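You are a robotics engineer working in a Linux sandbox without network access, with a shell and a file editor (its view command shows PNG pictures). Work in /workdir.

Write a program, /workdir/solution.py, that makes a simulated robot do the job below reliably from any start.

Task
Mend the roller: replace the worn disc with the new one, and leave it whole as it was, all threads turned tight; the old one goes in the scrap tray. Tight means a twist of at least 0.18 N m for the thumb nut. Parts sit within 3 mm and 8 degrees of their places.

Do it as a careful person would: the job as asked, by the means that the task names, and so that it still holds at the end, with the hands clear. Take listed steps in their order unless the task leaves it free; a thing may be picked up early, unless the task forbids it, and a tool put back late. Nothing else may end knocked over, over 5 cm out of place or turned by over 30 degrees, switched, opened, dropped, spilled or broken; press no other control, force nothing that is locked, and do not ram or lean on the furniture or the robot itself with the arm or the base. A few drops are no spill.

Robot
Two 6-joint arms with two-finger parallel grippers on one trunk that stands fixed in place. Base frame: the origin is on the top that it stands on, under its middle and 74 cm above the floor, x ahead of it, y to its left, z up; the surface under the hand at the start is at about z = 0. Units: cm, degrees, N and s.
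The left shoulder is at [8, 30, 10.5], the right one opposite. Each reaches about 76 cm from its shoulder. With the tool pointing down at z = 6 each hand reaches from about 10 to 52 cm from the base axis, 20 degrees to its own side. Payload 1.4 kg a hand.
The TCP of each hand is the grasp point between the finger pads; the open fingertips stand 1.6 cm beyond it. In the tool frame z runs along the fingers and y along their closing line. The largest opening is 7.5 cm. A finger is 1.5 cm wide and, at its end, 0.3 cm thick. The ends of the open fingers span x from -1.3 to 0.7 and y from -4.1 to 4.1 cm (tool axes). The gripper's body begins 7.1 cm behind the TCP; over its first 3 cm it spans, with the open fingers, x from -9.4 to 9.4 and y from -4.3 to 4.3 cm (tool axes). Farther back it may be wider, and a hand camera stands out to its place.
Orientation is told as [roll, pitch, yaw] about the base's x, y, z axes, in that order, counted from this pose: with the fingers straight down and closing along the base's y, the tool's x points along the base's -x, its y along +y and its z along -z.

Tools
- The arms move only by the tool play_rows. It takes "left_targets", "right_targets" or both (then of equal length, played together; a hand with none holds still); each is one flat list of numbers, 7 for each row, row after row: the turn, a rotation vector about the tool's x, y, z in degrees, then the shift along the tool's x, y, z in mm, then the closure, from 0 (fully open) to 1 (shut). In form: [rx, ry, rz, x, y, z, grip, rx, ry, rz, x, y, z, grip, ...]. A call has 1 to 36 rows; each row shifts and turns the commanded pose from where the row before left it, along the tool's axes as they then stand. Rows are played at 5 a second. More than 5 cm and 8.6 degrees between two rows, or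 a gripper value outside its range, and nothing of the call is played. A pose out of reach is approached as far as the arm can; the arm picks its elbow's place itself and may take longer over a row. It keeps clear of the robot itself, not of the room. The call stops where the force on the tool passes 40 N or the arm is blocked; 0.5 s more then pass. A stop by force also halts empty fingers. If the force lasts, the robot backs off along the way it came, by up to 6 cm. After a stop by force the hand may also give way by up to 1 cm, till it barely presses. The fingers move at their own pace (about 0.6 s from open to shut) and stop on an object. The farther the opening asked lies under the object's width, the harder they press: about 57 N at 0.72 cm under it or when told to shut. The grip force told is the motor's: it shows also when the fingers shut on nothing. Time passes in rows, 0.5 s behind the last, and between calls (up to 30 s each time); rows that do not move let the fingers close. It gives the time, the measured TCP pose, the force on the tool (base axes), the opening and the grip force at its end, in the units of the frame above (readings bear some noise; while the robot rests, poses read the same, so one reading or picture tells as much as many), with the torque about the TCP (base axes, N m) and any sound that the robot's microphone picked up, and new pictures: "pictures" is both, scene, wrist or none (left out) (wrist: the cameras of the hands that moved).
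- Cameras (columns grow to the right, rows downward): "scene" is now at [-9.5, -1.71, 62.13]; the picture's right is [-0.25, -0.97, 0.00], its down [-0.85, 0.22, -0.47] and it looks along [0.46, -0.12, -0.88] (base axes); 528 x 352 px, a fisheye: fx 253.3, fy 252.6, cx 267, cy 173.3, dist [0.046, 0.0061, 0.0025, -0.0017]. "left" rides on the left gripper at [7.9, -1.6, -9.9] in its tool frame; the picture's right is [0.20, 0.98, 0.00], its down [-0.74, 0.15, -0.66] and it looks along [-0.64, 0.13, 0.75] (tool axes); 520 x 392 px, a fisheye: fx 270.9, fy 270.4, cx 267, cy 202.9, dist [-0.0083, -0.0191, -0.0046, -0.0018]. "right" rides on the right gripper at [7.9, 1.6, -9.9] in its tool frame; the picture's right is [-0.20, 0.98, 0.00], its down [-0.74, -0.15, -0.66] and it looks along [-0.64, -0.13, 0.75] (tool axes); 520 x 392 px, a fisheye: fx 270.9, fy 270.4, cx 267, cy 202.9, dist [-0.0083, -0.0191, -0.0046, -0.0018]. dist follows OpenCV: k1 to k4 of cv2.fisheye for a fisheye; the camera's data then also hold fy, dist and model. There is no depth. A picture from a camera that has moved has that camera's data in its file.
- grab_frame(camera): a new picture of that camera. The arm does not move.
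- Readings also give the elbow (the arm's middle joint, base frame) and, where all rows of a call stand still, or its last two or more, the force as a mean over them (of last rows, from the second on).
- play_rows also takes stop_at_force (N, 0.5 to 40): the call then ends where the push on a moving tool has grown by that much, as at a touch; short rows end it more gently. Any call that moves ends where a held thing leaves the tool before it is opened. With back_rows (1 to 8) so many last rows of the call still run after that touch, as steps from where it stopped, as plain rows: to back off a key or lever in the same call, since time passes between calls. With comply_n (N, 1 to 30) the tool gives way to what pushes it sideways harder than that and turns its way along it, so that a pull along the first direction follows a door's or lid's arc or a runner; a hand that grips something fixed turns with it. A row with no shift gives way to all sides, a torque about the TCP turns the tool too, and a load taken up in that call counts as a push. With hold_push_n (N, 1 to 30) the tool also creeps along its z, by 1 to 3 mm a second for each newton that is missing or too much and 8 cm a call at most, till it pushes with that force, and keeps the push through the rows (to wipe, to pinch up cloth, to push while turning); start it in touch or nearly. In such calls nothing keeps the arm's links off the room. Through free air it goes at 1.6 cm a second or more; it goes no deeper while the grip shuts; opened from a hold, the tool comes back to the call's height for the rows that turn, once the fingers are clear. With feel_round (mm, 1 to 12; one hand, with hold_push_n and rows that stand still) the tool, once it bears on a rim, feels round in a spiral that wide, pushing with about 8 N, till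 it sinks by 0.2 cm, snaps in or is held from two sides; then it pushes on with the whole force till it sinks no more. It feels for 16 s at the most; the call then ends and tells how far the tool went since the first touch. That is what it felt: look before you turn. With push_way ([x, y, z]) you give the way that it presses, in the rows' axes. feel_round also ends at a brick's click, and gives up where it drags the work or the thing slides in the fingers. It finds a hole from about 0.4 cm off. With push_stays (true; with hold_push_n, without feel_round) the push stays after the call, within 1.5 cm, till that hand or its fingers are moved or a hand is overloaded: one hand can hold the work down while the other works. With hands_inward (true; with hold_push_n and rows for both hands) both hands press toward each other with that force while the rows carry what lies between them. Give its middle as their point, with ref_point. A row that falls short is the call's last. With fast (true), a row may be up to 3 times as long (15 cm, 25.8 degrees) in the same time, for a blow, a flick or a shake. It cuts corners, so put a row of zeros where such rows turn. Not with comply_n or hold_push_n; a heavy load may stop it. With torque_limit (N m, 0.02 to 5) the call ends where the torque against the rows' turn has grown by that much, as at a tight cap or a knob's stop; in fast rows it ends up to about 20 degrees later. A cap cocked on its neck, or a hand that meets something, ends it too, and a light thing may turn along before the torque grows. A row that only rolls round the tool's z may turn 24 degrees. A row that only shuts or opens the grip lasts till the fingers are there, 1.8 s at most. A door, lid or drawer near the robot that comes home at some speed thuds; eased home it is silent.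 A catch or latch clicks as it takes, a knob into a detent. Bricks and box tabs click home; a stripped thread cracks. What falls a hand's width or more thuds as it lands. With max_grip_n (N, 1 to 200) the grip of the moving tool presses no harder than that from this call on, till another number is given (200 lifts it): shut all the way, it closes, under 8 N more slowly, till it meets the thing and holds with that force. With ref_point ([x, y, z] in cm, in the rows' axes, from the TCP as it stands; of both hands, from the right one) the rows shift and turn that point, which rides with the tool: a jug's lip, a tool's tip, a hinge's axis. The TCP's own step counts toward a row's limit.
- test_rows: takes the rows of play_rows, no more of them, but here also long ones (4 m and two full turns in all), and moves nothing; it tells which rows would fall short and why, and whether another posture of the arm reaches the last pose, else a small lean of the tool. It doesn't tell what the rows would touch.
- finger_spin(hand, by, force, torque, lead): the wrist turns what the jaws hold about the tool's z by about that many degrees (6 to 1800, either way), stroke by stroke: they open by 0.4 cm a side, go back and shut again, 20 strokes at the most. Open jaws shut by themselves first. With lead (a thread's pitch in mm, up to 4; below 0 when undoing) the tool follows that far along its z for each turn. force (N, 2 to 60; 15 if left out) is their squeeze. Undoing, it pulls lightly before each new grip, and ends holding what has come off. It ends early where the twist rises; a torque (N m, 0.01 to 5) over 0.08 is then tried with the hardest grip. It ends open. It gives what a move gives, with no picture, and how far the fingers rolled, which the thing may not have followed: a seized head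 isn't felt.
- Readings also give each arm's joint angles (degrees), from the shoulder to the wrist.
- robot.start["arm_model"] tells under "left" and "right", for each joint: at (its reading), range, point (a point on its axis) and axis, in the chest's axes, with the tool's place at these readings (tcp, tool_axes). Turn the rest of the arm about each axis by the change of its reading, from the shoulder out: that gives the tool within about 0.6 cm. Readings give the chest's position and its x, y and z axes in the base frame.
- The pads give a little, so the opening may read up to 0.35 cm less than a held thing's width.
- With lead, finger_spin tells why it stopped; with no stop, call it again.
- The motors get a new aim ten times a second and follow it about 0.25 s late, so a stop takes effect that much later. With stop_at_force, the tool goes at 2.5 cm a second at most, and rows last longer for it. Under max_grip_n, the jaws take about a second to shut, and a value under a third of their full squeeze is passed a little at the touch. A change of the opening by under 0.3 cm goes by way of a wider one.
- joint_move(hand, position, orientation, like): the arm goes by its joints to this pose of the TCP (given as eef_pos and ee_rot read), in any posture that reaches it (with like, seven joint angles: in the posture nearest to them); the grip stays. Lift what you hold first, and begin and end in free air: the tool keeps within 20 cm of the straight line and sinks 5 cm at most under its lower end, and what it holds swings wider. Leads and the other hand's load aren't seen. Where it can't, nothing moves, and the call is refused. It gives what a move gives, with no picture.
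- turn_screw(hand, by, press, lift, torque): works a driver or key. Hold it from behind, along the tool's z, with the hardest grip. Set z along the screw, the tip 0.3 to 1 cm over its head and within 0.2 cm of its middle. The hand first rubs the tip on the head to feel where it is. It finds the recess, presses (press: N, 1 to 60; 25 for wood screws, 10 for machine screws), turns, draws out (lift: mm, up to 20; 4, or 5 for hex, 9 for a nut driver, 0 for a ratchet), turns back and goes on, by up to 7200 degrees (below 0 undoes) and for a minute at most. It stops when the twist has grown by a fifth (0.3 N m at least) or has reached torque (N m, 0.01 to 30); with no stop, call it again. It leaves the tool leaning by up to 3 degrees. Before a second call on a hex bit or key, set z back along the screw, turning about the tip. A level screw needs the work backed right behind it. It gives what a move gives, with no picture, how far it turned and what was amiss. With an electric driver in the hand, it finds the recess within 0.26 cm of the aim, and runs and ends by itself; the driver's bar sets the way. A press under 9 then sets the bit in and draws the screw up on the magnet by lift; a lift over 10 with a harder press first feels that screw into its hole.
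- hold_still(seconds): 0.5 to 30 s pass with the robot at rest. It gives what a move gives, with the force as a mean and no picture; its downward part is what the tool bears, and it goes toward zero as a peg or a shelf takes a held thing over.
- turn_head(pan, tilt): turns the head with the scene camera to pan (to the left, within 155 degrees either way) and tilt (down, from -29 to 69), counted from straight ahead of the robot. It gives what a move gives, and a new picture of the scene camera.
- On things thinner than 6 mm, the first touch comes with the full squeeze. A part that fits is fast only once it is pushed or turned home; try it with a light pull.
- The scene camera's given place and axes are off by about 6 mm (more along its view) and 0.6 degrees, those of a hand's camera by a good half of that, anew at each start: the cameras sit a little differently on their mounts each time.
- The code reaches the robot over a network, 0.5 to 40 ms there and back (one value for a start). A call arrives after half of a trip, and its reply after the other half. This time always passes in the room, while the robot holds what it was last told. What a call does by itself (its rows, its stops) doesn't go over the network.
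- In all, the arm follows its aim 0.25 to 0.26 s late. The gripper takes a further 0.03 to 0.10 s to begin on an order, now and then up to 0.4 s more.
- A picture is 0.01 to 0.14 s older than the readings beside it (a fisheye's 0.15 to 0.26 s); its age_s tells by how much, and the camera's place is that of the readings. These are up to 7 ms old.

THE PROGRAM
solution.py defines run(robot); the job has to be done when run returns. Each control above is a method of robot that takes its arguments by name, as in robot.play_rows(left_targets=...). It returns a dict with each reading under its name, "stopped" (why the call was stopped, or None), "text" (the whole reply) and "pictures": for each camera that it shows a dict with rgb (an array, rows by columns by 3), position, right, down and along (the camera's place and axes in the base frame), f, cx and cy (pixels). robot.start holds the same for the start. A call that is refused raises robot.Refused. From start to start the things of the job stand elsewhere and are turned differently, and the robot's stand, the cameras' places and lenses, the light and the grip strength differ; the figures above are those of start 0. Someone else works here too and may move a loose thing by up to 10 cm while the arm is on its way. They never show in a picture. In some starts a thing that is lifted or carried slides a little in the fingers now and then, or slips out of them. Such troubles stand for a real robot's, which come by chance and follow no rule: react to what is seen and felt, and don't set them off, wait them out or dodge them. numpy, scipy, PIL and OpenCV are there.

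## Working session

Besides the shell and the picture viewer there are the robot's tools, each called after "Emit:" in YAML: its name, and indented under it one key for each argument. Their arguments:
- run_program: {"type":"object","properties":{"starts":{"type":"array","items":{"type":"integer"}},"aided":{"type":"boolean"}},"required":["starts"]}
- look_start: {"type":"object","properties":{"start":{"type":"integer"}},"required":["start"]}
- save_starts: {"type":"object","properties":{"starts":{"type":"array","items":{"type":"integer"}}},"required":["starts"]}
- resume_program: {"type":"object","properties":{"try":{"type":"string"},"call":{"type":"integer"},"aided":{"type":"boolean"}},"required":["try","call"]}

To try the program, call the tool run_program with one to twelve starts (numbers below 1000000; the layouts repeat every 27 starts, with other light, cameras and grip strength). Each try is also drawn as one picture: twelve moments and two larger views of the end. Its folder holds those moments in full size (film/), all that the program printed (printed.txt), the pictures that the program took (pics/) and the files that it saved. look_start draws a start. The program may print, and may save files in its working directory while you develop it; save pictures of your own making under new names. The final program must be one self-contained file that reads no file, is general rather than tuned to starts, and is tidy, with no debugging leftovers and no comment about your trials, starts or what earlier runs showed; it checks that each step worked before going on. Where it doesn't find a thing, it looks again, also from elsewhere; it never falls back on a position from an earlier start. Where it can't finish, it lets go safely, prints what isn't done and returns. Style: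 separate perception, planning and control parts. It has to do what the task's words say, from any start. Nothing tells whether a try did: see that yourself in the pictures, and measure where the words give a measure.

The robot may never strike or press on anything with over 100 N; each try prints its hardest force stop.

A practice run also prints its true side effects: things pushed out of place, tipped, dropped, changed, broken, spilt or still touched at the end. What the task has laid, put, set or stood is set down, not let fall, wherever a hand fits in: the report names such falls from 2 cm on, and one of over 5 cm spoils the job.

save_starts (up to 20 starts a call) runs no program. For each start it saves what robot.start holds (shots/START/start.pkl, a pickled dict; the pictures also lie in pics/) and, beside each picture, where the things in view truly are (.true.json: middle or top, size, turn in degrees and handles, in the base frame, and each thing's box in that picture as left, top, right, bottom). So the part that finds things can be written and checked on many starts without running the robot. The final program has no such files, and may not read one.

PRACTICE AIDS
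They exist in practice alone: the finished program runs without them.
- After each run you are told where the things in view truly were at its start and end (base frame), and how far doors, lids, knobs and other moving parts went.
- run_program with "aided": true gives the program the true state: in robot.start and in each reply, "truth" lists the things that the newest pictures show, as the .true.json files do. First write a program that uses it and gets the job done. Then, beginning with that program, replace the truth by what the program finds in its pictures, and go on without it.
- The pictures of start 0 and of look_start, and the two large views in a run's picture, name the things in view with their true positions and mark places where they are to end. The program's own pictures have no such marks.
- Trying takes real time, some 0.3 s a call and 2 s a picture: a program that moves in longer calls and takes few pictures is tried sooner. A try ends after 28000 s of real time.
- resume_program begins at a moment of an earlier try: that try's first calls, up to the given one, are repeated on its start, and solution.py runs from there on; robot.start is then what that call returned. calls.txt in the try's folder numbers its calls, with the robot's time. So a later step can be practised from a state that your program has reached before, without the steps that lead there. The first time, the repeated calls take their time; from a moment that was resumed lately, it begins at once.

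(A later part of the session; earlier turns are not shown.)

```bash
cd /workdir; cat src/c_scene.py src/c_things.py src/d_plan.py
```

```text
CELL = 0.25
TABLE = np.stack(np.meshgrid(np.arange(-10, 60, CELL), np.arange(-52, 52, CELL), [0.0],
                             indexing="ij"), axis=-1)[:, :, 0]
WORK_AREA = (TABLE[..., 0] > -5) & (TABLE[..., 0] < 50) & (np.abs(TABLE[..., 1]) < 50)


def plan_view(picture, image, height):
    """An image laid out on the table's grid at some height; zero where it is not seen."""
    pixels = picture.project(TABLE + UP * height).astype(np.float32)
    return cv2.remap(image.astype(np.float32), pixels, None, cv2.INTER_LINEAR) * picture.sees(pixels)


def colour_view(picture, colour, height):
    return plan_view(picture, picture.colours[..., colour - 1], height)


def mean_over(view, region, extent, yaw=0.0):
    """For each cell, a plan view's mean over region(x, y), which is centred on that cell."""
    steps = np.arange(-round(extent / CELL), round(extent / CELL) + 1) * CELL
    offsets = np.stack(np.meshgrid(steps, steps, indexing="ij"), -1) @ turn(UP * yaw * DEG)[:2, :2]
    kernel = region(offsets[..., 0], offsets[..., 1]).astype(np.float32)
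    return cv2.filter2D(view, -1, kernel / kernel.sum(), borderType=cv2.BORDER_CONSTANT)


def ring_mean(view, inner, outer):
    return mean_over(view, lambda x, y: (np.hypot(x, y) >= inner) & (np.hypot(x, y) <= outer), outer)


def best_cell(score):
    cell = np.unravel_index(score.argmax(), score.shape)
    return float(score[cell]), TABLE[cell]


def best_placing(score_for_yaw, yaws):
    (score, point), yaw = max(((best_cell(score_for_yaw(yaw)), yaw) for yaw in yaws),
                              key=lambda found: found[0][0])
    return score, upright(point, 0, yaw)


def find_stand(picture, shape):
    """The stand's pose: a green plate with orange above it."""
    score, point = best_cell(ring_mean(colour_view(picture, GREEN, 1.2), 0, 4)
                             * ring_mean(colour_view(picture, ORANGE, 6.5), 0, 2))
    if score < 0.15:
        return None
    fits = [fit_shape([picture], shape, upright(point, 0, yaw), spread(2, 0.01, 0.01, 20),
                      (8, 6, 4, 3, 2, 2)) for yaw in (0, 45, 90, -45)]
    fit = max(fits, key=lambda candidate: candidate.matched)
    note('stand', score, fit.matched, fit.share, _pp(fit.frame))  #DEV
    return fit.frame if fit.share > 0.5 else None


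def fit_tray(picture, *guesses):
    """The tray's pose; the fit is free to err along the view, and is then put on the table."""
    fits = [fit_shape([picture], TRAY, guess, spread(2, 2, 0.3, 15), (20, 15, 10, 6, 4, 3, 2))
            for guess in guesses]
    fit = max(fits, key=lambda candidate: candidate.share)
    note('tray', fit.matched, fit.share, _pp(fit.frame))  #DEV
    if fit.share < 0.55 or fit.matched < 20:
        return None
    return pose(picture.in_line_with(fit.frame[:3, 3], 0), fit.frame[:3, :3])


def find_tray(picture):
    """The tray's pose: a large red rectangle, which may be partly hidden."""
    view = colour_view(picture, RED, 2) - plan_view(picture, picture.balanced.min(2) > 0.6, 2)

    def score(yaw):
        return mean_over(view, lambda x, y: (abs(x) < TRAY_HALF[0]) & (abs(y) < TRAY_HALF[1]),
                         10, yaw)

    share, frame = best_placing(score, range(0, 180, 10))
    return fit_tray(picture, frame, frame @ upright((0, 0), 0, 90)) if share > 0.3 else None


def clutter_view(picture):
    """The cells of the table's grid that are seen not to be bare."""
    return plan_view(picture, picture.colours.max(2) > 0.9, 0) > 0.5


def find_leaflet(picture):
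    """The middle of the leaflet's front edge: a dark line with print behind it (+x)."""
    detail = cv2.morphologyEx(picture.balanced.min(2), cv2.MORPH_BLACKHAT, np.ones((9, 9)))
    view = plan_view(picture, np.clip(detail / 0.1 - 0.3, 0, 1), 0)

    def score(yaw):
        def band(near, far):
            return mean_over(view, lambda x, y: (x > near) & (x < far)
                             & (np.abs(y) < LEAFLET_HALF_WIDTH), 26, yaw)
        return band(-0.5, 0.5) - 2 * band(-6, -1) + band(1, 14)

    strength, frame = best_placing(score, range(-30, 31, 2))
    note('leaflet', strength, _pp(frame))  #DEV
    return frame if strength > 0.5 else None


def likeness(picture, part):
    """How much each pixel has the part's colour."""
    r, g, b = np.moveaxis(picture.balanced, 2, 0)
    green, warm, dark, red = np.moveaxis(picture.colours.clip(0, 1), 2, 0)
    olive = np.clip(((g - b) / (g + b + 0.1) - 0.05) / 0.08, 0, 1)
    if part is NEW_DISC:
        return warm - red
    if part is WORN_DISC:
        return olive * (1 - warm) * (1 - green)
    if part is NUT:
        return dark * (1 - green) * (1 - warm) * (1 - olive)
    tint = (0.3 * r + 0.7 * b - g) / (g + 0.05)  # bare metal is less green than the bench
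    metal = np.clip(tint / 0.035, -1, 1.5) * (picture.balanced.min(2) > 0.55) * (tint < 0.12)
    return metal - np.maximum(warm, olive)


def face_points(radii, height, count=72):
    return lathe(*[(radius, height) for radius in radii], sides=count).reshape(-1, count, 3)


def colour_match(picture, part, frame):
    """How much of the part's colour there is where its top or its middle would be."""
    like = likeness(picture, part)

    def match(height):
        pixels = picture.project(transform(frame, face_points((0.9, 1.15, 1.4), height)))
        seen = picture.sees(pixels)
        return lookup(like, pixels)[seen].mean() if seen.mean() > 0.3 else 0.0

    return max(match(part.height), match(0.6 * part.height))


def bore_yaw(picture, frame):
    """Where the corners of a disc's hexagonal bore point, in the disc's frame."""
    points = face_points(np.arange(0.3, 1.1, 0.03), NEW_DISC.height)
    pixels = picture.project(transform(frame, points)).astype(np.float32)
    red = cv2.remap(picture.smooth[..., 0], pixels, None, cv2.INTER_LINEAR)
    extent = np.clip((0.92 - red / (np.median(red[-4:]) + 1)) / 0.2, 0, 1).sum(0)
    return -np.angle(np.fft.rfft(extent)[6]) / 6 / DEG


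def fit_part(picture, part, guess, leeway, others=()):
    """The fit of a part that is seen near a guess; leeway is (sideways, up, tilt in degrees)."""
    keyed, axis = part is NEW_DISC, guess[:3, 2]
    covariance = spread(*leeway, 0.01 + 15 * length(axis[:2]))
    covariance[3:, 3:] += keyed * np.outer(axis, axis) * (8 * DEG) ** 2
    searches = [(5, 3, 2, 2)] + [(16, 12, 8, 5, 3, 2, 2)] * (leeway[0] > 0.2)
    fits = (fit_shape([picture], part.shape, guess @ upright((0, 0), 0, yaw), covariance,
                      reaches, others)
            for reaches in searches for yaw in ((0, 7, -7) if keyed else (0,)))
    if part is WORN_DISC:  # too ragged for an outline
        return Fit(guess, covariance, 0, 1.0) if colour_match(picture, part, guess) > 0.5 else None
    fit, share = first_good(fits, lambda candidate: candidate.share, 0.75)
    colour = colour_match(picture, part, fit.frame)
    note('fit', part.name, fit.matched, share, colour, _pp(fit.frame), twist_between(guess, fit.frame)[:3], bore_yaw(picture, fit.frame) if keyed else '')  #DEV
    clear_outline = share > 0.6 and fit.matched > 45
    if share < 0.5 or fit.matched < 11 or colour <= (0 if clear_outline else 0.2):
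        return None
    if keyed:  # the bore's corners point at gaps between the spokes, which are seen more exactly
        fit.frame = fit.frame @ upright((0, 0), 0, 20 * round(bore_yaw(picture, fit.frame) / 20))
    return fit


def spot_part(picture, part, region):
    """The middle of the patch in a region of the table's grid that is most like a part."""
    height = 0.6 * part.height
    view = plan_view(picture, likeness(picture, part), height)
    strength, point = best_cell(region * (
        ring_mean(view, 0.5, 0.9 * part.radius)
        - np.maximum(ring_mean(view, part.radius + 0.5, part.radius + 2), 0)))
    note('blob', part.name, strength, point)  #DEV
    return point + UP * height if strength > (0.2 if part is FLANGE else 0.35) else None


def stances(picture, part, patch, floor):
    """The poses in which a part may rest at a patch: upright, upside down or on its rim."""
    attitudes = [(0, 0)] + [(90, yaw) for yaw in range(0, 180, 30)]
    if part is NUT:  # the others are alike on both sides
        attitudes += [(tilt + 180, yaw) for tilt, yaw in attitudes]
    for tilt, yaw in attitudes:
        axes = euler(0, tilt, yaw)
        middle = picture.in_line_with(patch, PLATE_TOP + part.clearance(tilt))
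        middle = picture.in_line_with(patch, floor(middle) + part.clearance(tilt))
        yield pose(middle - axes[:, 2] * part.height / 2, axes)


def find_part(picture, part, expected, floor):
    """The pose of a part that lies as expected or near there; floor(point) is what bears it."""
    def rating(fit):
        if fit is None:
            return 0
        middle = part.middle(fit.frame)
        gap = middle[2] - part.clearance(tilt_of(fit.frame)) - floor(middle)
        return fit.share - np.clip(abs(gap) - 0.15, 0, 0.35)

    patch = spot_part(picture, part, length(TABLE - expected[:3, 3]) < 12)
    guesses = [] if patch is None else list(stances(picture, part, patch, floor))
    if part is not WORN_DISC:
        guesses.insert(0, expected)
    best = None, 0
    for leeway, enough in (((0.5, 0.4, 0.5), 0.6), ((0.6, 0.6, 20), 0)):
        fits = (fit_part(picture, part, guess, leeway) for guess in guesses)
        best = max(best, first_good(fits, rating, 0.9 if part is NUT else 0.6), key=lambda found: found[1])
        if best[1] > enough:
            note('FOUND', part.name, best[1], part.middle(best[0].frame), tilt_of(best[0].frame), bearing(best[0].frame[:, 2]))  #DEV
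            return best[0].frame
    return None


# ======================================================================================
# Planning: things and arms are strings of balls, one (x, y, z, radius) to a row
# ======================================================================================

PAD_END = np.array([0.1, 0.0, 1.42])  # middle of the fingers' end, in the tool frame
AMPLE_ROOM = 2.5
HOVER = 7.0     # height from which the hand looks before it goes down
MAX_LEAN = 40   # degrees that the hand can lean at the table
STROKE = 136.0  # degrees that the nut is turned with one grip
YAW_CHOICES = sorted(range(-100, 101, 10), key=abs)


def between(first, last, step, turn_step=8.0):
    """Poses along the straight way from first to last, a row apart."""
    twist = twist_between(first, last)
    count = int(np.ceil(max(length(twist[:3]) / step, length(twist[3:]) / DEG / turn_step, 1e-6)))
    return [twisted(first, twist * (i + 1) / count) for i in range(count)]


def hand_pose(point, yaw, lean):
    """Fingers ending at point and closing level, leaning forward along yaw."""
    axes = euler(0, -lean, yaw) @ TOOL_DOWN
    return pose(point - axes @ PAD_END + UP * 0.6 * abs(np.sin(lean * DEG)), axes)


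def carrying(in_hand, point, yaw):
    """The tool pose, heading along yaw, that stands a held part upright at point."""
    tool = inverse(in_hand)
    return upright(point, point[2], yaw + 90 - bearing(tool[:3, 1])) @ tool


def upright_lean(in_hand):
    """The hand's lean at which a held part is upright."""
    return np.arctan2(-in_hand[0, 2], -in_hand[2, 2]) / DEG


def setting_down(part, in_hand, spot, yaw):
    """The tool pose that stands a held part on a spot, as upright as the hand can lean."""
    tool = hand_pose(spot, yaw, np.clip(upright_lean(in_hand), -MAX_LEAN, MAX_LEAN))
    held = tool @ in_hand
    return shifted(tool, spot + UP * part.clearance(tilt_of(held)) - part.middle(held))


def beads(radius, gap, *corners):
    """Balls strung along a line through the corners."""
    centres = np.vstack([np.linspace(first, last, int(length(np.subtract(last, first)) / gap) + 2)
                         for first, last in zip(corners, corners[1:])])
    return np.c_[centres, np.full(len(centres), radius)]


def moved(frame, *strings):
    balls = np.vstack(strings)
    return np.c_[transform(frame, balls[:, :3]), balls[:, 3]]


def gaps(balls, others):
    return (cdist(balls[:, :3], others[:, :3]) - others[:, 3]).min(1) - balls[:, 3]


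def part_balls(part):
    half = part.height / 2
    return beads(half, 9, *lathe((part.radius - 0.8 * half, half), sides=12), UP * half)


def hand_balls(opening):
    """Gripper body, camera and fingers, in the tool frame."""
    strings = [beads(2, 3, (-7.4, -4, -9), (-0.5, -5, -9), (-0.5, 5, -9), (-7.4, 4, -9),
                     (-7.4, -4, -9)), beads(2.5, 3, (7.9, -1.6, -9.9), (7.9, 1.6, -9.9))]
    finger = np.array([[0.4, 2.2, -5.5], [0.4, 0.1, 1.2], [-0.9, 0.1, 1.2], [-5.5, 0.3, -5]])
    strings += [beads(0.4, 1.5, *(finger + [0, opening / 2, 0]) * [1, side, 1]) for side in (-1, 1)]
    return np.vstack(strings)


ROLLER_BALLS = np.vstack([
    beads(2.9, 1.5, (0, 0, 0), (0, 0, 8.5)), beads(0.6, 0.6, (0, 0, 11), (0, 0, STUD_TOP - 0.5)),
    beads(1.2, 2, (0, -5.7, -0.3), (0, 5.7, -0.3)),
    beads(1.3, 1.5, (3, 3.5, 0), (3, -3.5, 0), (-3, -3.5, 0), (-3, 3.5, 0), (3, 3.5, 0))])
TRAY_BALLS = np.vstack([beads(0.5, 1.2, *box(TRAY_HALF[0] - 0.3, TRAY_HALF[1] - 0.3, z, z)[
    [0, 2, 6, 4, 0]]) for z in (1, TRAY_RIM - 0.4)])
LEAFLET_BALLS = np.vstack([beads(1.5, 2, (1.5 + z / 2, -LEAFLET_HALF_WIDTH, z),
                                 (1.5 + z / 2, LEAFLET_HALF_WIDTH, z)) for z in range(0, 27, 2)])
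TRUNK_BALLS = np.vstack([beads(5.5, 3, (0, 0, 0), (0, 0, 4)), beads(3, 3, (0, 0, 0), (-9, 0, 35))])


class Kinematics:
    """An arm as its motors read it."""

    def __init__(self, start, side):
        self.side, model = side, start["arm_model"][side]
        chest = pose(start["chest position"], np.array(start["chest axes"]).T)
        self.used = length(np.array(model["axis"])) > 0.5
        self.rest = np.array(model["at"])[self.used]
        self.low, self.high = np.array(model["range"])[self.used].T
        self.points = transform(chest, model["point"])[self.used]
        axes = np.array(model["axis"])[self.used] @ chest[:3, :3].T
        self.axes = axes / length(axes)[:, None]
        tool_axes = Rotation.from_matrix(np.array(model["tool_axes"]).T).as_matrix()
        self.tool = chest @ pose(model["tcp"], tool_axes)
        self.foot = self.points[0] * [1, 1, 0]

    def forward(self, joints):
        """The tool's pose, and each joint's axis and a point on it."""
        motion, axes, points = np.eye(4), [], []
        for axis, point, change in zip(self.axes, self.points, joints - self.rest):
            axes.append(motion[:3, :3] @ axis)
            points.append(transform(motion, point))
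            motion = turned(motion, axes[-1] * change * DEG, points[-1])
        return motion @ self.tool, np.array(axes), np.array(points)

    def solve(self, goal):
        """Joint angles for a tool pose, and the degrees left to the nearest joint limit."""
        joints, scale = self.rest.copy(), np.array([1, 1, 1, 20, 20, 20])
        swing = self.facing(goal[:3, 3]) - self.facing(self.tool[:3, 3])
        joints[0] += swing * self.axes[0, 2]
        joints[5] += (bearing(goal[:3, 1]) - bearing(self.tool[:3, 1]) - swing) * self.axes[5, 2]
        for _ in range(30):
            joints[5] = wrap(joints[5])
            tool, axes, points = self.forward(joints)
            error = twist_between(tool, goal) * scale
            if length(error) < 0.02:
                return joints, np.min([joints - self.low, self.high - joints])
            slopes = np.c_[np.cross(axes, tool[:3, 3] - points), axes] * scale
            step = np.linalg.solve(slopes @ slopes.T + np.eye(6), slopes @ error) / DEG
            joints += step * min(1, 20 / np.abs(step).max())
        return joints, -90.0

    def facing(self, point):
        return bearing(point - self.foot)

    def balls(self, joints, hand):
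        """The foot with the upper arm, the forearm with the wrist, and the hand."""
        tool, _, points = self.forward(joints)
        plate = beads(4, 3, self.foot + [0, -8, -2.5], self.foot + [0, 8, -2.5])
        return (np.vstack([plate, beads(4, 3, self.foot, points[1], points[2])]),
                beads(4.5, 4, *points[2:]), moved(tool, hand))

    def gap(self, joints, hand, obstacles):
        """How near the arm comes to the obstacles, the table or itself."""
        upper_arm, forearm, hand = self.balls(joints, hand)
        bulky = hand[hand[:, 3] > 1.5]
        return min(gaps(np.vstack([forearm, hand]), obstacles).min(), gaps(hand, upper_arm).min(),
                   (bulky[:, 2] - bulky[:, 3]).min() + 1)

    def room(self, tools, hand, obstacles):
        """The least room at some tool poses; two degrees to a joint limit count as 1 cm."""
        least = np.inf
        for tool in tools:
            joints, margin = self.solve(tool)
            least = min(least, margin / 2, self.gap(joints, hand, obstacles))
        return least

    def route(self, start, goal, hand, obstacles):
        """Tool poses from start to goal by way of the lowest cruising height that leaves room."""
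        def joints_at(tool, height):
            joints = self.solve(shifted(tool, UP * max(0, height - tool[2, 3])))[0]
            return np.clip(joints, self.low + 3, self.high - 3)

        def way(height):
            stops = [joints_at(start, 0), joints_at(start, height / 2), joints_at(start, height),
                     joints_at(goal, height), joints_at(goal, height / 2), joints_at(goal, 0)]
            path = stops[:1]
            for first, last in zip(stops, stops[1:]):
                if np.abs(last - first).max() > 0.1:
                    count = len(between(self.forward(first)[0], self.forward(last)[0], 3, 7))
                    path += list(np.linspace(first, last, count + 1)[1:])
            return path

        def spare_room(path):
            """Room is asked for the more, the farther the path is from its ends."""
            room = np.array([self.gap(joints, hand, obstacles) for joints in path])
            growth = 0.6 * np.arange(len(path)) - 0.3
            asked = np.minimum(room[0] + growth, room[-1] + growth[::-1]).clip(max=AMPLE_ROOM)
            return (room - asked).min()

        path, spare = first_good(map(way, (0, 12, 16, 20, 23, 26, 30)), spare_room, 0)
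        note('route', len(path), spare)  #DEV
        return [self.forward(joints)[0] for joints in path[1:-1]] + [goal]

    def rest_pose(self):
        """Swung out to the side, clear of the bench and of the head's view."""
        yaw = 35 * np.sign(self.foot[1])
        return hand_pose(self.foot + 23 * heading(yaw) + 14 * UP, yaw, 10)


class Bench:
    """What is known to be where, and the hand poses that follow from it."""

    def __init__(self):
        self.stand = self.tray = self.leaflet = None
        self.mounted = {part: part.seat for part in (WORN_DISC, FLANGE, NUT)}  # heights
        self.lying = {}         # poses of the parts on the table or in the tray
        self.resting_arms = {}  # their balls
        self.clutter = np.zeros(TABLE.shape[:2], bool)

    def on_axis(self, height=0.0):
        return self.stand[:3, 3] + UP * height

    def on_shaft(self, height):
        return shifted(self.stand, UP * height)

    def roller_shape(self, but=None):
        """The roller as it is now, in the stand's frame."""
        shape, top = list(STAND), DISC_SEAT
        for part, height in self.mounted.items():
            if part is not but:  # a disc has play on the shaft, so its spokes are no landmark
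                shape += placed(vague(part) if part is NEW_DISC else part.shape, pose(UP * height))
                top = max(top, height + part.height)
        return shape + [(UNSURE, cylinder(0.8, top, STUD_TOP + 0.5))]

    def floor(self, point):
        """The height of what lies under a point."""
        for frame, half, height in ((self.tray, TRAY_HALF, TRAY_FLOOR),
                                    (self.stand, PLATE_HALF, PLATE_TOP)):
            if all(np.abs(transform(inverse(frame), point)[:2]) < half):
                return height
        return 0.0

    def in_tray(self, part):
        return part in self.lying and self.floor(part.middle(self.lying[part])) == TRAY_FLOOR

    def obstacles(self, model, but=None, roller=True):
        strings = [TRUNK_BALLS]
        strings += [balls for side, balls in self.resting_arms.items() if side != model.side]
        things = [(self.tray, TRAY_BALLS), (self.leaflet, LEAFLET_BALLS)]
        things += [(frame, part_balls(part)) for part, frame in self.lying.items()
                   if part is not but]
        if roller and self.stand is not None:
            things += [(self.stand, ROLLER_BALLS)]
            things += [(self.on_shaft(z), part_balls(part)) for part, z in self.mounted.items()]
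        return np.vstack(strings + [moved(*thing) for thing in things if thing[0] is not None])

    def lean_at_roller(self, model, part):
        """The least lean that lets the hand turn as far as a part needs, and the room then."""
        height, swing = (STUD_TOP + 1, STROKE / 2) if part is NUT else (STUD_TOP + 2.2, 32)
        facing, obstacles = model.facing(self.on_axis()), self.obstacles(model, roller=False)
        return first_good(range(15, 41, 5), lambda lean: model.room(
            [hand_pose(self.on_axis(height), facing + yaw, lean) for yaw in (-swing, swing)],
            hand_balls(part.opening), obstacles), 1.5)[0]

    def lookouts(self, model):
        """Poses from which the hand camera overlooks the table."""
        for reach, swing in ((17, -10), (17, -35), (17, -70), (30, -75), (28, -25), (22, 20)):
            yaw = swing * np.sign(model.foot[1])
            view = hand_pose(model.foot + reach * heading(yaw) + 13.5 * UP, yaw, 3)
            if model.room([view], hand_balls(7.5), self.obstacles(model)) > 1.5:
                yield view

    def side_view(self, model):
        """A pose, well clear of the roller, from which the hand camera sees it."""
        facing, obstacles = model.facing(self.on_axis()), self.obstacles(model)
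        views = (hand_pose(self.on_axis(13) - back * heading(facing + yaw), facing + yaw, 25)
                 for yaw in YAW_CHOICES for back in (14, 12))
        return first_good(views, lambda view: model.room([view], hand_balls(7.5), obstacles),
                          AMPLE_ROOM)[0]

    def top_view(self, model, swing=0):
        yaw = model.facing(self.on_axis()) + swing
        return hand_pose(self.on_axis(STUD_TOP + 2.5) - 2 * heading(yaw), yaw,
                         self.lean_at_roller(model, NEW_DISC) + 3)

    def grip_on(self, part, frame, yaw, lean):
        """The tool pose that grips a part; each finger meets a disc between two spokes."""
        if not is_upright(frame):
            axes = hand_pose(UP, yaw, lean)[:3, :3]
            return pose(part.middle(frame) - axes @ (PAD_END - 0.3 * UP), axes)
        if part in (NEW_DISC, WORN_DISC):
            yaw -= wrap(yaw - bearing(frame[:3, 0]) - 10, 20)
        return hand_pose(frame[:3, 3] + part.tip_height * UP, yaw, lean)

    def mounting_yaw(self, part, in_hand, near):
        """The nearest yaw of the hand at which the held part's bore fits the shaft."""
        frame = carrying(in_hand, self.on_axis(), near) @ in_hand
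        mismatch = wrap(bearing(frame[:, 0]) - bearing(self.stand[:, 0]), 60)
        return near - mismatch if part is NEW_DISC else near

    def plan_pick(self, models, part):
        """Arm, yaw and lean for a lying part, or None where no hand gets at it."""
        frame, middle = self.lying[part], part.middle(self.lying[part])
        models = sorted(models, key=lambda model: length(middle + self.on_axis() - 2 * model.foot))
        obstacles = {model: self.obstacles(model, but=part) for model in models}

        def ways(leans):
            return [(model, model.facing(middle) + yaw, lean)
                    for model, lean in leans for yaw in YAW_CHOICES]

        def room(way):
            grip = self.grip_on(part, frame, *way[1:])
            return way[0].room([grip, shifted(grip, HOVER * UP)], hand_balls(part.opening),
                               obstacles[way[0]])

        if is_upright(frame):
            fitting = ways([(model, self.lean_at_roller(model, part)) for model in models])
        elif tilt_of(frame) > 170:
            fitting = ways([(model, lean) for lean in (MAX_LEAN, -MAX_LEAN) for model in models])
        else:  # across its level diameter, leaning so that the hand can tip it upright
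            fitting = [(model, bearing(-way * frame[:, 2]), way * lean)
                       for lean in (MAX_LEAN, 25, 10, -5) for way in (1, -1) for model in models]
        best = first_good(fitting, room, 2)
        if best[1] < 0.7:
            others = ways([(model, lean) for lean in (30, 15, MAX_LEAN, 0, -20) for model in models])
            best = max(best, first_good(others, room, 2), key=lambda found: found[1])
        note('pick', best[0][0].side, best[0][1:], best[1])  #DEV
        return best[0] if best[1] > -0.7 else None

    def plan_parking(self, model, part, in_hand):
        """A bare spot near the roller with room all round, and the hand's yaw there."""
        obstacles = self.obstacles(model)
        bare = ring_mean(self.clutter.astype(np.float32), 0, part.radius + 3) < 0.01
        spots = TABLE[::8, ::8][bare[::8, ::8]]
        roomy = gaps(np.c_[spots, np.full(len(spots), part.radius)], obstacles) > 4
        in_view = (spots[:, 0] > model.foot[0] + 4) & (spots[:, 0] < self.stand[0, 3] + 4)
        spots = sorted(spots[roomy & in_view], key=lambda spot: length(spot - self.on_axis()))
        yaws = (0, 30, -30) if upright_lean(in_hand) > 0 else (0, 45, -45, 80, -80)
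        ways = ((spot, model.facing(spot) + yaw) for spot in spots[:80] for yaw in yaws)
        return self._roomiest(model, part, in_hand, ways, 3.5)

    def plan_scrapping(self, model, in_hand):
        """A spot on the tray's floor, and the hand's yaw there."""
        spot = self.tray[:3, 3] + TRAY_FLOOR * UP
        ways = ((spot, model.facing(spot) + yaw) for yaw in YAW_CHOICES)
        return self._roomiest(model, WORN_DISC, in_hand, ways, 1.5)

    def _roomiest(self, model, part, in_hand, ways, enough):
        obstacles, hand = self.obstacles(model), hand_balls(2 * part.radius + 1)
        way, room = first_good(ways, lambda way: model.room(
            [setting_down(part, in_hand, way[0] + lift * UP, way[1]) for lift in (0, HOVER)],
            hand, obstacles), enough)
        note('roomiest', way, room)  #DEV
        return way if room > 0 else None
```

```bash
cd /workdir; cat src/e_arm.py src/x6.py src/z_dev.py; cat dev/ed.py dev/sol.py dev/dr.sh dev/ln.sh dev/pics.py
```

```text
# ======================================================================================
# Control
# ======================================================================================

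FIRM_GRIP, LIGHT_GRIP = 200, 16  # limits of the grip force, N


class Calibration:
    """Kalman filter for how far an arm and its camera truly are from their readings."""

    FOOT, OFFSET, PLAY, SAG, MOUNT = (slice(0, 3), slice(3, 9), slice(9, 15), slice(15, 18),
                                      slice(18, 24))
    SLACK = np.array([0.17, 0.08, 0.05, 0.05, 0.08, 0.08])  # degrees of play in each joint

    def __init__(self, kinematics, mount):
        self.kinematics, self.nominal_mount = kinematics, mount
        self.state = np.zeros(24)
        self.state[self.SAG] = 0.02
        self.covariance = np.diag(np.square(np.r_[
            1.2, 1.2, 0.1, 2.0, [1.3] * 5, self.SLACK, 0.01, 0.015, 0.025,
            [0.06] * 3, [0.25 * DEG] * 3]))

    def mount(self, state=None):
        """The camera in the tool frame. Seen fingertips leave it free to turn about them."""
        twist = (self.state if state is None else state)[self.MOUNT]
        return pose(twist[:3], turn(twist[3:])) @ self.nominal_mount

    def model(self, joints, state=None):
        """The arm's true kinematics near a posture."""
        state = self.state if state is None else state
        _, axes, points = self.kinematics.forward(joints)
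        levers = (np.cross(points[5] - points, -UP) * axes).sum(1)
        model = copy(self.kinematics)
        model.rest = model.rest - state[self.OFFSET] - state[self.PLAY]
        model.rest[1:4] -= state[self.SAG] * levers[1:4]
        model.points = model.points + state[self.FOOT]
        model.tool = shifted(model.tool, state[self.FOOT])
        return model

    def error(self, joints, state=None):
        """The motion that takes the tool from where it is read to where it is."""
        read, true = (model.forward(joints)[0]
                      for model in (self.kinematics, self.model(joints, state)))
        return true @ inverse(read)

    def travelled(self, degrees):
        """Joints that have moved lie anew within their play."""
        kept = np.ones(len(self.state))
        kept[self.PLAY] = np.exp(-np.abs(degrees) - 0.05)
        self.state *= kept
        self.covariance *= np.outer(kept, kept)
        self.covariance[self.PLAY, self.PLAY] += np.diag(
            self.SLACK ** 2 * (1 - kept[self.PLAY] ** 2))

    def camera(self, reading, joints, state=None):
        return self.error(joints, state) @ reading @ self.mount(state)

    def landmark_slopes(self, reading, joints, landmark):
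        """How a landmark would seem to move for a change of each state variable."""
        camera = self.camera(reading, joints)
        seeming = [camera @ inverse(self.camera(reading, joints, self.state + step)) @ landmark
                   for step in 1e-4 * np.eye(len(self.state))]
        return np.array([twist_between(landmark, frame) for frame in seeming]).T / 1e-4

    def learn(self, picture, reading, joints, shape, landmark):
        """Locate a hand camera's picture against a landmark, if that is seen well."""
        slopes = self.landmark_slopes(reading, joints, landmark)
        expected = slopes @ self.covariance @ slopes.T + spread(0.02, 0.02, 0.1, 0.1)
        fit = fit_shape([picture], shape, landmark, expected, (6, 4, 3, 2, 2))
        if fit.share < 0.6:
            start = slide_onto_colours(picture, shape, landmark, 70)
            again = fit_shape([picture], shape, landmark, expected, (14, 10, 8, 5, 3, 2, 2),
                              start=start)
            fit = max(fit, again, key=lambda candidate: candidate.matched)
        note('register', fit.matched, fit.share, twist_between(landmark, fit.frame) / [1, 1, 1, DEG, DEG, DEG])  #DEV
        if fit.share < 0.5 or fit.matched < 60:
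            return
        gain = self.covariance @ slopes.T @ np.linalg.inv(expected)
        self.state += gain @ twist_between(landmark, fit.frame)
        self.covariance -= gain @ (expected - fit.covariance) @ gain.T
        picture.camera = landmark @ inverse(fit.frame) @ picture.camera
        picture.located = True


class Arm:
    """One arm, moved in true (calibrated) poses."""

    FULL_OPENING = 7.5
    MAX_ROWS = 36

    def __init__(self, robot, side):
        self.robot, self.side = robot, side
        self.kinematics = Kinematics(robot.start, side)
        self.joints, self.closure = self.kinematics.rest, 0.0
        self.load = self.in_hand = None  # the held part, and its pose in the tool frame
        camera = Picture(robot.start["pictures"][side]).camera
        self.calibration = Calibration(self.kinematics, inverse(self.kinematics.tool) @ camera)
        self._take(robot.start)
        self.command = self.reading

    def _take(self, reply):
        side = self.side
        self.reply = reply
        self.reading = pose(reply[side + "_eef_pos"], euler(*reply[side + "_ee_rot"]) @ TOOL_DOWN)
        joints = np.array(reply[side + "_joint angles"])[self.kinematics.used]
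        self.calibration.travelled(joints - self.joints)
        self.joints, self.opening = joints, reply[side + "_width"]
        self.force = np.array(reply.get(side + "_mean force") or reply[side + "_ft_force"])
        self.torque = np.array(reply[side + "_wrist_torque"])

    @property
    def tool(self):
        return self.calibration.error(self.joints) @ self.reading

    @property
    def yaw(self):
        return bearing(self.tool[:, 1]) - 90

    @property
    def held(self):
        """The pose of the held part."""
        return self.tool @ self.in_hand

    @property
    def model(self):
        return self.calibration.model(self.joints)

    @property
    def hand(self):
        load = [moved(self.in_hand, part_balls(self.load))] if self.load else []
        return np.vstack([hand_balls(self.opening)] + load)

    def as_read(self, goal):
        """What the motors read when the tool truly is at goal."""
        return inverse(self.calibration.error(self.model.solve(goal)[0])) @ goal

    def play(self, commands, closures=None, **options):
        """Play one row for each commanded pose; False if the robot stopped early."""
        closures = [self.closure] * len(commands) if closures is None else closures
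        for first in range(0, len(commands), self.MAX_ROWS):
            rows = []
            for command, closure in list(zip(commands, closures))[first:first + self.MAX_ROWS]:
                step = inverse(self.command) @ command
                rows += [*(turn_of(step[:3, :3]) / DEG), *(10 * step[:3, 3]), closure]
                self.command, self.closure = command, closure
            targets = {self.side + "_targets": [float(value) for value in rows]}
            self._take(self.robot.play_rows(**targets, **options))
            stopped = self.reply["stopped"] or "out of reach" in self.reply["text"]
            if stopped:
                self.command = self.reading
            if self.load and self.opening < 0.5:
                part, self.load = self.load, None
                raise Slip(f"the {part.name} slipped out of the fingers")
            if stopped:
                return False
        return True

    def move(self, *goals, step=4.5, turn_step=8.4, rest=0, **options):
        """Move through the goals in straight lines, by step cm a row."""
        commands = [self.command]
        for goal in goals:
            commands += between(commands[-1], self.as_read(goal), step, turn_step)
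        return self.play(commands[1:] + commands[-1:] * rest, **options)

    def travel(self, goal, obstacles):
        if not any(self.move(*self.model.route(self.tool, goal, self.hand, obstacles))
                   for _ in range(2)):
            raise Trouble(f"the {self.side} arm was held up on its way")
        self.command = twisted(self.command, twist_between(self.command, self.reading) / 2)

    def settle(self, goal, within=0.1, tries=3):
        """Work off what joint friction leaves between the tool and its goal."""
        for _ in range(tries):
            miss = twist_between(self.tool, goal)
            if length(miss[:3]) < within:
                break
            self.play([twisted(self.command, miss * [0.8, 0.8, 0.8, 0.5, 0.5, 0.5])])

    def sink(self, goal, step, steer):
        """Go down to goal in steps; True if something bears the tool before it is there."""
        lag = 0.0
        while self.tool[2, 3] > goal[2, 3]:
            before = self.tool
            change = twist_between(before, goal) * [0.7, 0.7, 0, 0.3, 0.3, 0.3] * steer
            self.play([shifted(twisted(self.command, change), -step * UP)])
            sunk = before[2, 3] - self.tool[2, 3]
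            lag = 0.0 if sunk > 0.6 * step else lag + step - sunk
            note('sink', twist_between(goal, self.tool)[:3], lag)  #DEV
            if lag > (0.3 if self.force[2] > 3 else 0.9):
                return True
        return False

    def grasp(self, part, frame, least_width):
        """Shut the fingers on a part with the given pose; False if they do not find it."""
        self.set_opening(0, max_grip_n=FIRM_GRIP)
        if not least_width < self.opening < 2 * part.radius + 0.4:
            return False
        self.load, self.in_hand = part, inverse(self.tool) @ frame
        self.in_hand[1, 3] = 0
        return True

    def release(self):
        """Take the push off the held part, then open the fingers a little."""
        self.load = None
        self.play([self.reading] * 3, [1.0, 1.0, self.closure_for(self.opening + 1.2)])

    def rise(self, height, step=1.5):
        self.move(shifted(self.tool, height * UP), step=step)

    def closure_for(self, opening):
        return float(np.clip(1 - opening / self.FULL_OPENING, 0, 1))

    def set_opening(self, opening, **options):
        self.play([self.command], [self.closure_for(opening)], **options)

    def _snap(self):
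        self.play([self.command], pictures="wrist")
        return Picture(self.reply["pictures"][self.side])

    def look(self):
        """A picture of the hand camera, with the gripper's own parts blanked out."""
        picture = self._snap()
        picture.camera = self.calibration.mount()
        picture.cover(finger_shape(self.opening) + [(DARK, box(1.9, 7, -7.5, -7.1))], 4)
        picture.camera = self.tool @ picture.camera
        return picture

    def find_own_camera(self):
        """Learn where the camera sits on the hand from how it sees the open fingers."""
        picture = self._snap()
        picture.camera = self.calibration.mount()
        picture.cover([(DARK, box(4.5, 8, -7.5, -5.6) - [3.3, 0, 0])], 0)
        lever = np.eye(6)
        lever[:3, 3:] = np.cross(picture.camera[:3, 3], np.eye(3)).T
        covariance = lever @ spread(0.35, 0.35, 0.2, 0.2) @ lever.T
        fit = fit_shape([picture], finger_shape(self.opening), pose(), covariance,
                        (30, 30, 20, 12, 8, 5, 3, 2, 2))
        note('fingers', self.side, fit.matched, fit.share, twist_between(pose(), fit.frame) / [1, 1, 1, DEG, DEG, DEG])  #DEV
        if fit.share > 0.6:
            self.calibration.nominal_mount = inverse(fit.frame) @ picture.camera
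        return fit.share > 0.6




# drop test: the fingers are opened on the way
_play=Arm.play;_B={'n':0};_rng=[None]
def _dropping(self, commands, closures=None, **o):
    if _rng[0] is None: _rng[0]=np.random.default_rng(int(abs(self.robot.start['pictures']['scene']['position'][0])*1e4)+_SEED)
    rng=_rng[0]
    if self.load and closures is None and len(commands)>=7 and _B['n']>0 and not o and length(commands[-1][:2,3]-commands[0][:2,3])>3 and rng.random()<0.7:
        _B['n']-=1
        k=int(rng.integers(2,len(commands)+1));c=self.closure_for(self.opening+1.0)
        note('DROP',self.load.name,commands[k-1][:3,3])
        _play(self, commands[:k]+[commands[k-1]]*2, [1.0]*(k-2)+[c]*4)
        return _play(self,[self.command],[1.0])
    return _play(self,commands,closures,**o)
Arm.play=_dropping
_persist=Job.persist
def _p2(self,part,attempt):
    _B['n']=_NDROP[part is NUT]
    return _persist(self,part,attempt)
Job.persist=_p2
_SEED=0;_NDROP=(1,2)


# ---- DEV
import pickle as _pk, traceback as _tb
np.set_printoptions(precision=2, suppress=True, linewidth=220)
_LOG = []
_NOTES = open('notes.txt', 'w')
def note(*a):
    print('[%d]' % (len(_LOG) - 1), *[('%.2f' % x if isinstance(x, (float, np.floating)) else x) for x in a], file=_NOTES, flush=True)
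def _pp(T): return np.r_[T[:3, 3], Rotation.from_matrix(T[:3, :3]).as_euler('xyz', degrees=True)]
def _tp(T): return np.r_[T[:3, 3], Rotation.from_matrix(T[:3, :3] @ TOOL_DOWN).as_euler('xyz', degrees=True)]
class _Rec:
    def __init__(s, robot):
        s._r = robot; s.start = robot.start; s.Refused = robot.Refused; _LOG.append(('start', {}, robot.start)); s.last = {}
    def __getattr__(s, name):
        def call(**kw):
            r = getattr(s._r, name)(**kw); _LOG.append((name, kw, r))
            side = kw.get('hand') or ('left' if 'left_targets' in kw else 'right' if 'right_targets' in kw else None)
            extra = [l[:300] for l in r['text'].split('\n') if not l.startswith(('time', 'left_', 'right_', 'chest', 'head', 'truth', 'left joints allow', 'right joints allow', 'taken'))]
            if side and side + '_eef_pos' in r:
                note('  .', name[:6], side[0], 't%.0f' % r['time'], r[side + '_eef_pos'], r[side + '_ee_rot'], 'F', r.get(side + '_mean force') or r[side + '_ft_force'], 'T', r[side + '_wrist_torque'], 'w', r[side + '_width'], r[side + '_grasp_force'], *extra)
            elif name != 'test_rows': note('  .', name, *extra)
            if r.get('pictures'):
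                for t in r.get('truth') or []:
                    if 'centre' not in t or t['name'] == 'nylon spacer' or (t['name'] == 'disc' and t['centre'][2] in (6.0, 8.8) and t['yaw'] == -90): continue
                    v = (t['centre'], t['yaw'], t['tilt'])
                    if s.last.get(t['name']) != v: note('     TRUTH', t['name'], *v); s.last[t['name']] = v
            return r
        return call
import io as _io
_BASE = [0]
def _key(r): return (r['time'], r.get('left_eef_pos'), r.get('right_eef_pos'))
class _P(_pk.Pickler):
    def persistent_id(s, o):
        if isinstance(o, _Rec): return 'robot'
        if isinstance(o, Part): return [k for k, v in globals().items() if v is o][0]
        if isinstance(o, type) and globals().get(o.__name__) is o: return o.__name__
def checkpoint(job, index):
    b = _io.BytesIO(); _P(b).dump(job)
    n = max(i for i, l in enumerate(_LOG) if 'time' in l[2])
    if n: _pk.dump((_key(_LOG[n][2]), _BASE[0] + n, index, b.getvalue()), open('ck_%d_call%d.pkl' % (index, _BASE[0] + n), 'wb'))
    note('CHECKPOINT', index, 'call', _BASE[0] + n)
def restore(robot):
    for f, blob in _CK.items():
        key, n, index, data = _pk.loads(bytes.fromhex(blob))
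        if np.abs(np.hstack(key) - np.hstack(_key(robot.start))).max() < 0.3:
            class U(_pk.Unpickler):
                def persistent_load(s, i): return robot if i == 'robot' else globals()[i]
            _BASE[0] = n; note('RESTORED', f)
            return U(_io.BytesIO(data)).load(), index
    raise RuntimeError('no checkpoint %s' % (_key(robot.start),))
_CAMS = {}
def _cam(J, arm, p): _CAMS[len(_LOG) - 1] = dict(side=arm.side, camera=p.camera, tool=arm.tool, mount=arm.calibration.mount(), opening=arm.opening, load=arm.load and arm.load.name, held=arm.held if arm.load else None, stand=J.stand, located=p.located, mounted=[q.name for q in J.mounted])
_run = run
def run(robot):
    try: _run(_Rec(robot))
    except Exception: note(_tb.format_exc()); print(_tb.format_exc()[-600:])
    finally: _pk.dump(_LOG, open('log.pkl', 'wb')); _pk.dump(_CAMS, open('cams.pkl', 'wb'))
def sub(f,a,b,n=1):
    s=open('/workdir/src/'+f).read(); assert s.count(a)>=1,(f,a); open('/workdir/src/'+f,'w').write(s.replace(a,b) if n==0 else s.replace(a,b,n))
def cut(f,a,b,new):
    s=open('/workdir/src/'+f).read(); i=s.index(a); j=s.index(b,i); open('/workdir/src/'+f,'w').write(s[:i]+new+s[j:])
# offline import of the dev build's parts
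import sys,glob,pickle,json;sys.path.insert(0,'/workdir/dev')
from vw import *
import os
for f in ['a_geom','b_shapes']+[os.path.basename(x)[:-3] for x in sorted(glob.glob('/workdir/src/c_*.py'))]+['d_plan','e_arm']+['f_job']*os.path.exists('/workdir/src/f_job.py'): exec(compile(open(f'/workdir/src/{f}.py').read(),f'/workdir/src/{f}.py','exec'))
np.set_printoptions(precision=2,suppress=True,linewidth=220)
NOTES=[];VERB=[0]
def note(*a):
    NOTES.append(a)
    if VERB[0]: print(*[('%.2f'%x if isinstance(x,(float,np.floating)) else x) for x in a])
def _pp(T): return np.r_[T[:3, 3], Rotation.from_matrix(T[:3, :3]).as_euler('xyz', degrees=True)]
def _tp(T): return np.r_[T[:3, 3], Rotation.from_matrix(T[:3, :3] @ TOOL_DOWN).as_euler('xyz', degrees=True)]
pp,tp=_pp,_tp
def shot(s): return pickle.load(open(f'/workdir/shots/{s}/start.pkl','rb')),json.load(open(f'/workdir/shots/{s}/pics/000_scene.true.json'))['things']
def overlay(pic,shape,centre,hw=(60,60),z=3,count=None,text='',flip=True):
    c=pic.project(centre);x0,y0=int(c[0]-hw[0]),int(c[1]-hw[1])
    im=np.pad(pic.rgb,((300,300),(300,300),(0,0)))[300+y0:300+y0+2*hw[1],300+x0:300+x0+2*hw[0]]
    im=cv2.resize(im,None,fx=z,fy=z,interpolation=cv2.INTER_CUBIC)
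    if shape:
        for p in Drawing(pic,shape).outline(count or len(shape)).pixels[::2]: cv2.circle(im,tuple(np.round(((p-[x0,y0]+.5)*z-.5)*8).astype(int)),6,(0,255,255),-1,16,3)
    return lab(im[::-1,::-1] if flip else im,text)
def looks(run):
    """(index, picture, info, truth poses in the program's frame)"""
    L=pickle.load(open(f'/workdir/runs/{run}/log.pkl','rb'));C=pickle.load(open(f'/workdir/runs/{run}/cams.pkl','rb'))
    rol=[t for t in shot(int(run.split('start')[1].split('_')[0])%27)[1] if t['name']=='thumb nut'][0]['centre']
    for i,c in C.items():
        p=Picture(L[i][2]['pictures'][c['side']]);p.camera=c['mount'];p.cover(finger_shape(c['opening'])+[(DARK,box(1.9,7,-7.5,-7.1))],3);p.camera=c['camera']
        W=c['stand']@inverse(upright(rol));T={}
        for t in L[i][2].get('truth') or []:
            if 'centre' not in t or t['name']=='nylon spacer' or (t['name']=='disc' and t['centre'][2] in(6.0,8.8) and t['yaw']==-90): continue
            T['new disc' if t['name']=='disc' else t['name']]=W@upright(t['centre'],t['centre'][2]-{'disc':1,'worn disc':1,'thumb nut':.9,'end flange':.5}.get(t['name'],t['centre'][2]),t['yaw']+90)
        yield i,p,c,T
#!/bin/bash
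# dr.sh RUNGLOB: drops and where they landed
for d in /workdir/runs/$1; do echo "== $(basename $d): $(tail -1 $d/printed.txt | cut -c1-70) calls $(tail -1 $d/notes.txt | sed 's/\].*//')"
python3 - $d <<'PY'
import re,sys
t=open(sys.argv[1]+'/notes.txt').read()
D=list(re.finditer(r'\[(\d+)\] DROP ([a-z ]+) \[',t))
for m,nx in zip(D,D[1:]+[None]):
    seg=t[m.end():nx.start() if nx else None];n=m.group(2)
    seg=seg.split('CHECKPOINT')[0]
    tr=re.search(r'TRUTH %s (\[.*\]) (\S+) (\S+)'%n.replace('new ',''),seg)
    print('  ',m.group(1),n.split()[n[0] in 'te'],tr and tr.group(1)+' t'+tr.group(3),'seen',' '.join('%.0f'%float(x) for x in re.findall(r'FOUND %s \S+ \[.*\] (\S+)'%n,seg)),'| picks',' '.join('%.1f'%float(x) for x in re.findall(r'\] pick .* (\S+)\n',seg)))
PY
done
#!/bin/bash
# ln.sh RUN FROM TO [exclude]
awk -v a=$2 -v b=$3 '{ if (match($0,/^\[[0-9]+\]/)) n=substr($0,2,RLENGTH-2)+0; if (n>=a && n<=b) print }' /workdir/runs/$1/notes.txt | grep -vE "${4:-XXXX}" | cut -c1-250 | sed 's/np.float64//g; s/array//g; s/  \. play_r//; s/  */ /g'
# pics.py run ncols scale idx...
from sol import *
L=pickle.load(open('/workdir/runs/'+sys.argv[1]+'/log.pkl','rb'))
idx=[int(a) for a in sys.argv[4:]] or [i for i,l in enumerate(L) if i and l[2].get('pictures')]
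if len(idx)==1 and idx[0]<0: idx=[i for i,l in enumerate(L) if i>=-idx[0] and l[2].get('pictures')]
ims=[]
for i in idx:
    for c,p in L[i][2]['pictures'].items():
        im=p['rgb'] if c=='scene' else p['rgb'][::-1,::-1]
        ims.append(lab(cv2.resize(im,None,fx=float(sys.argv[3]),fy=float(sys.argv[3]),interpolation=cv2.INTER_AREA if float(sys.argv[3])<1 else cv2.INTER_CUBIC),'%d %s'%(i,c)))
save(grid(ims,int(sys.argv[2])));print(idx)
```

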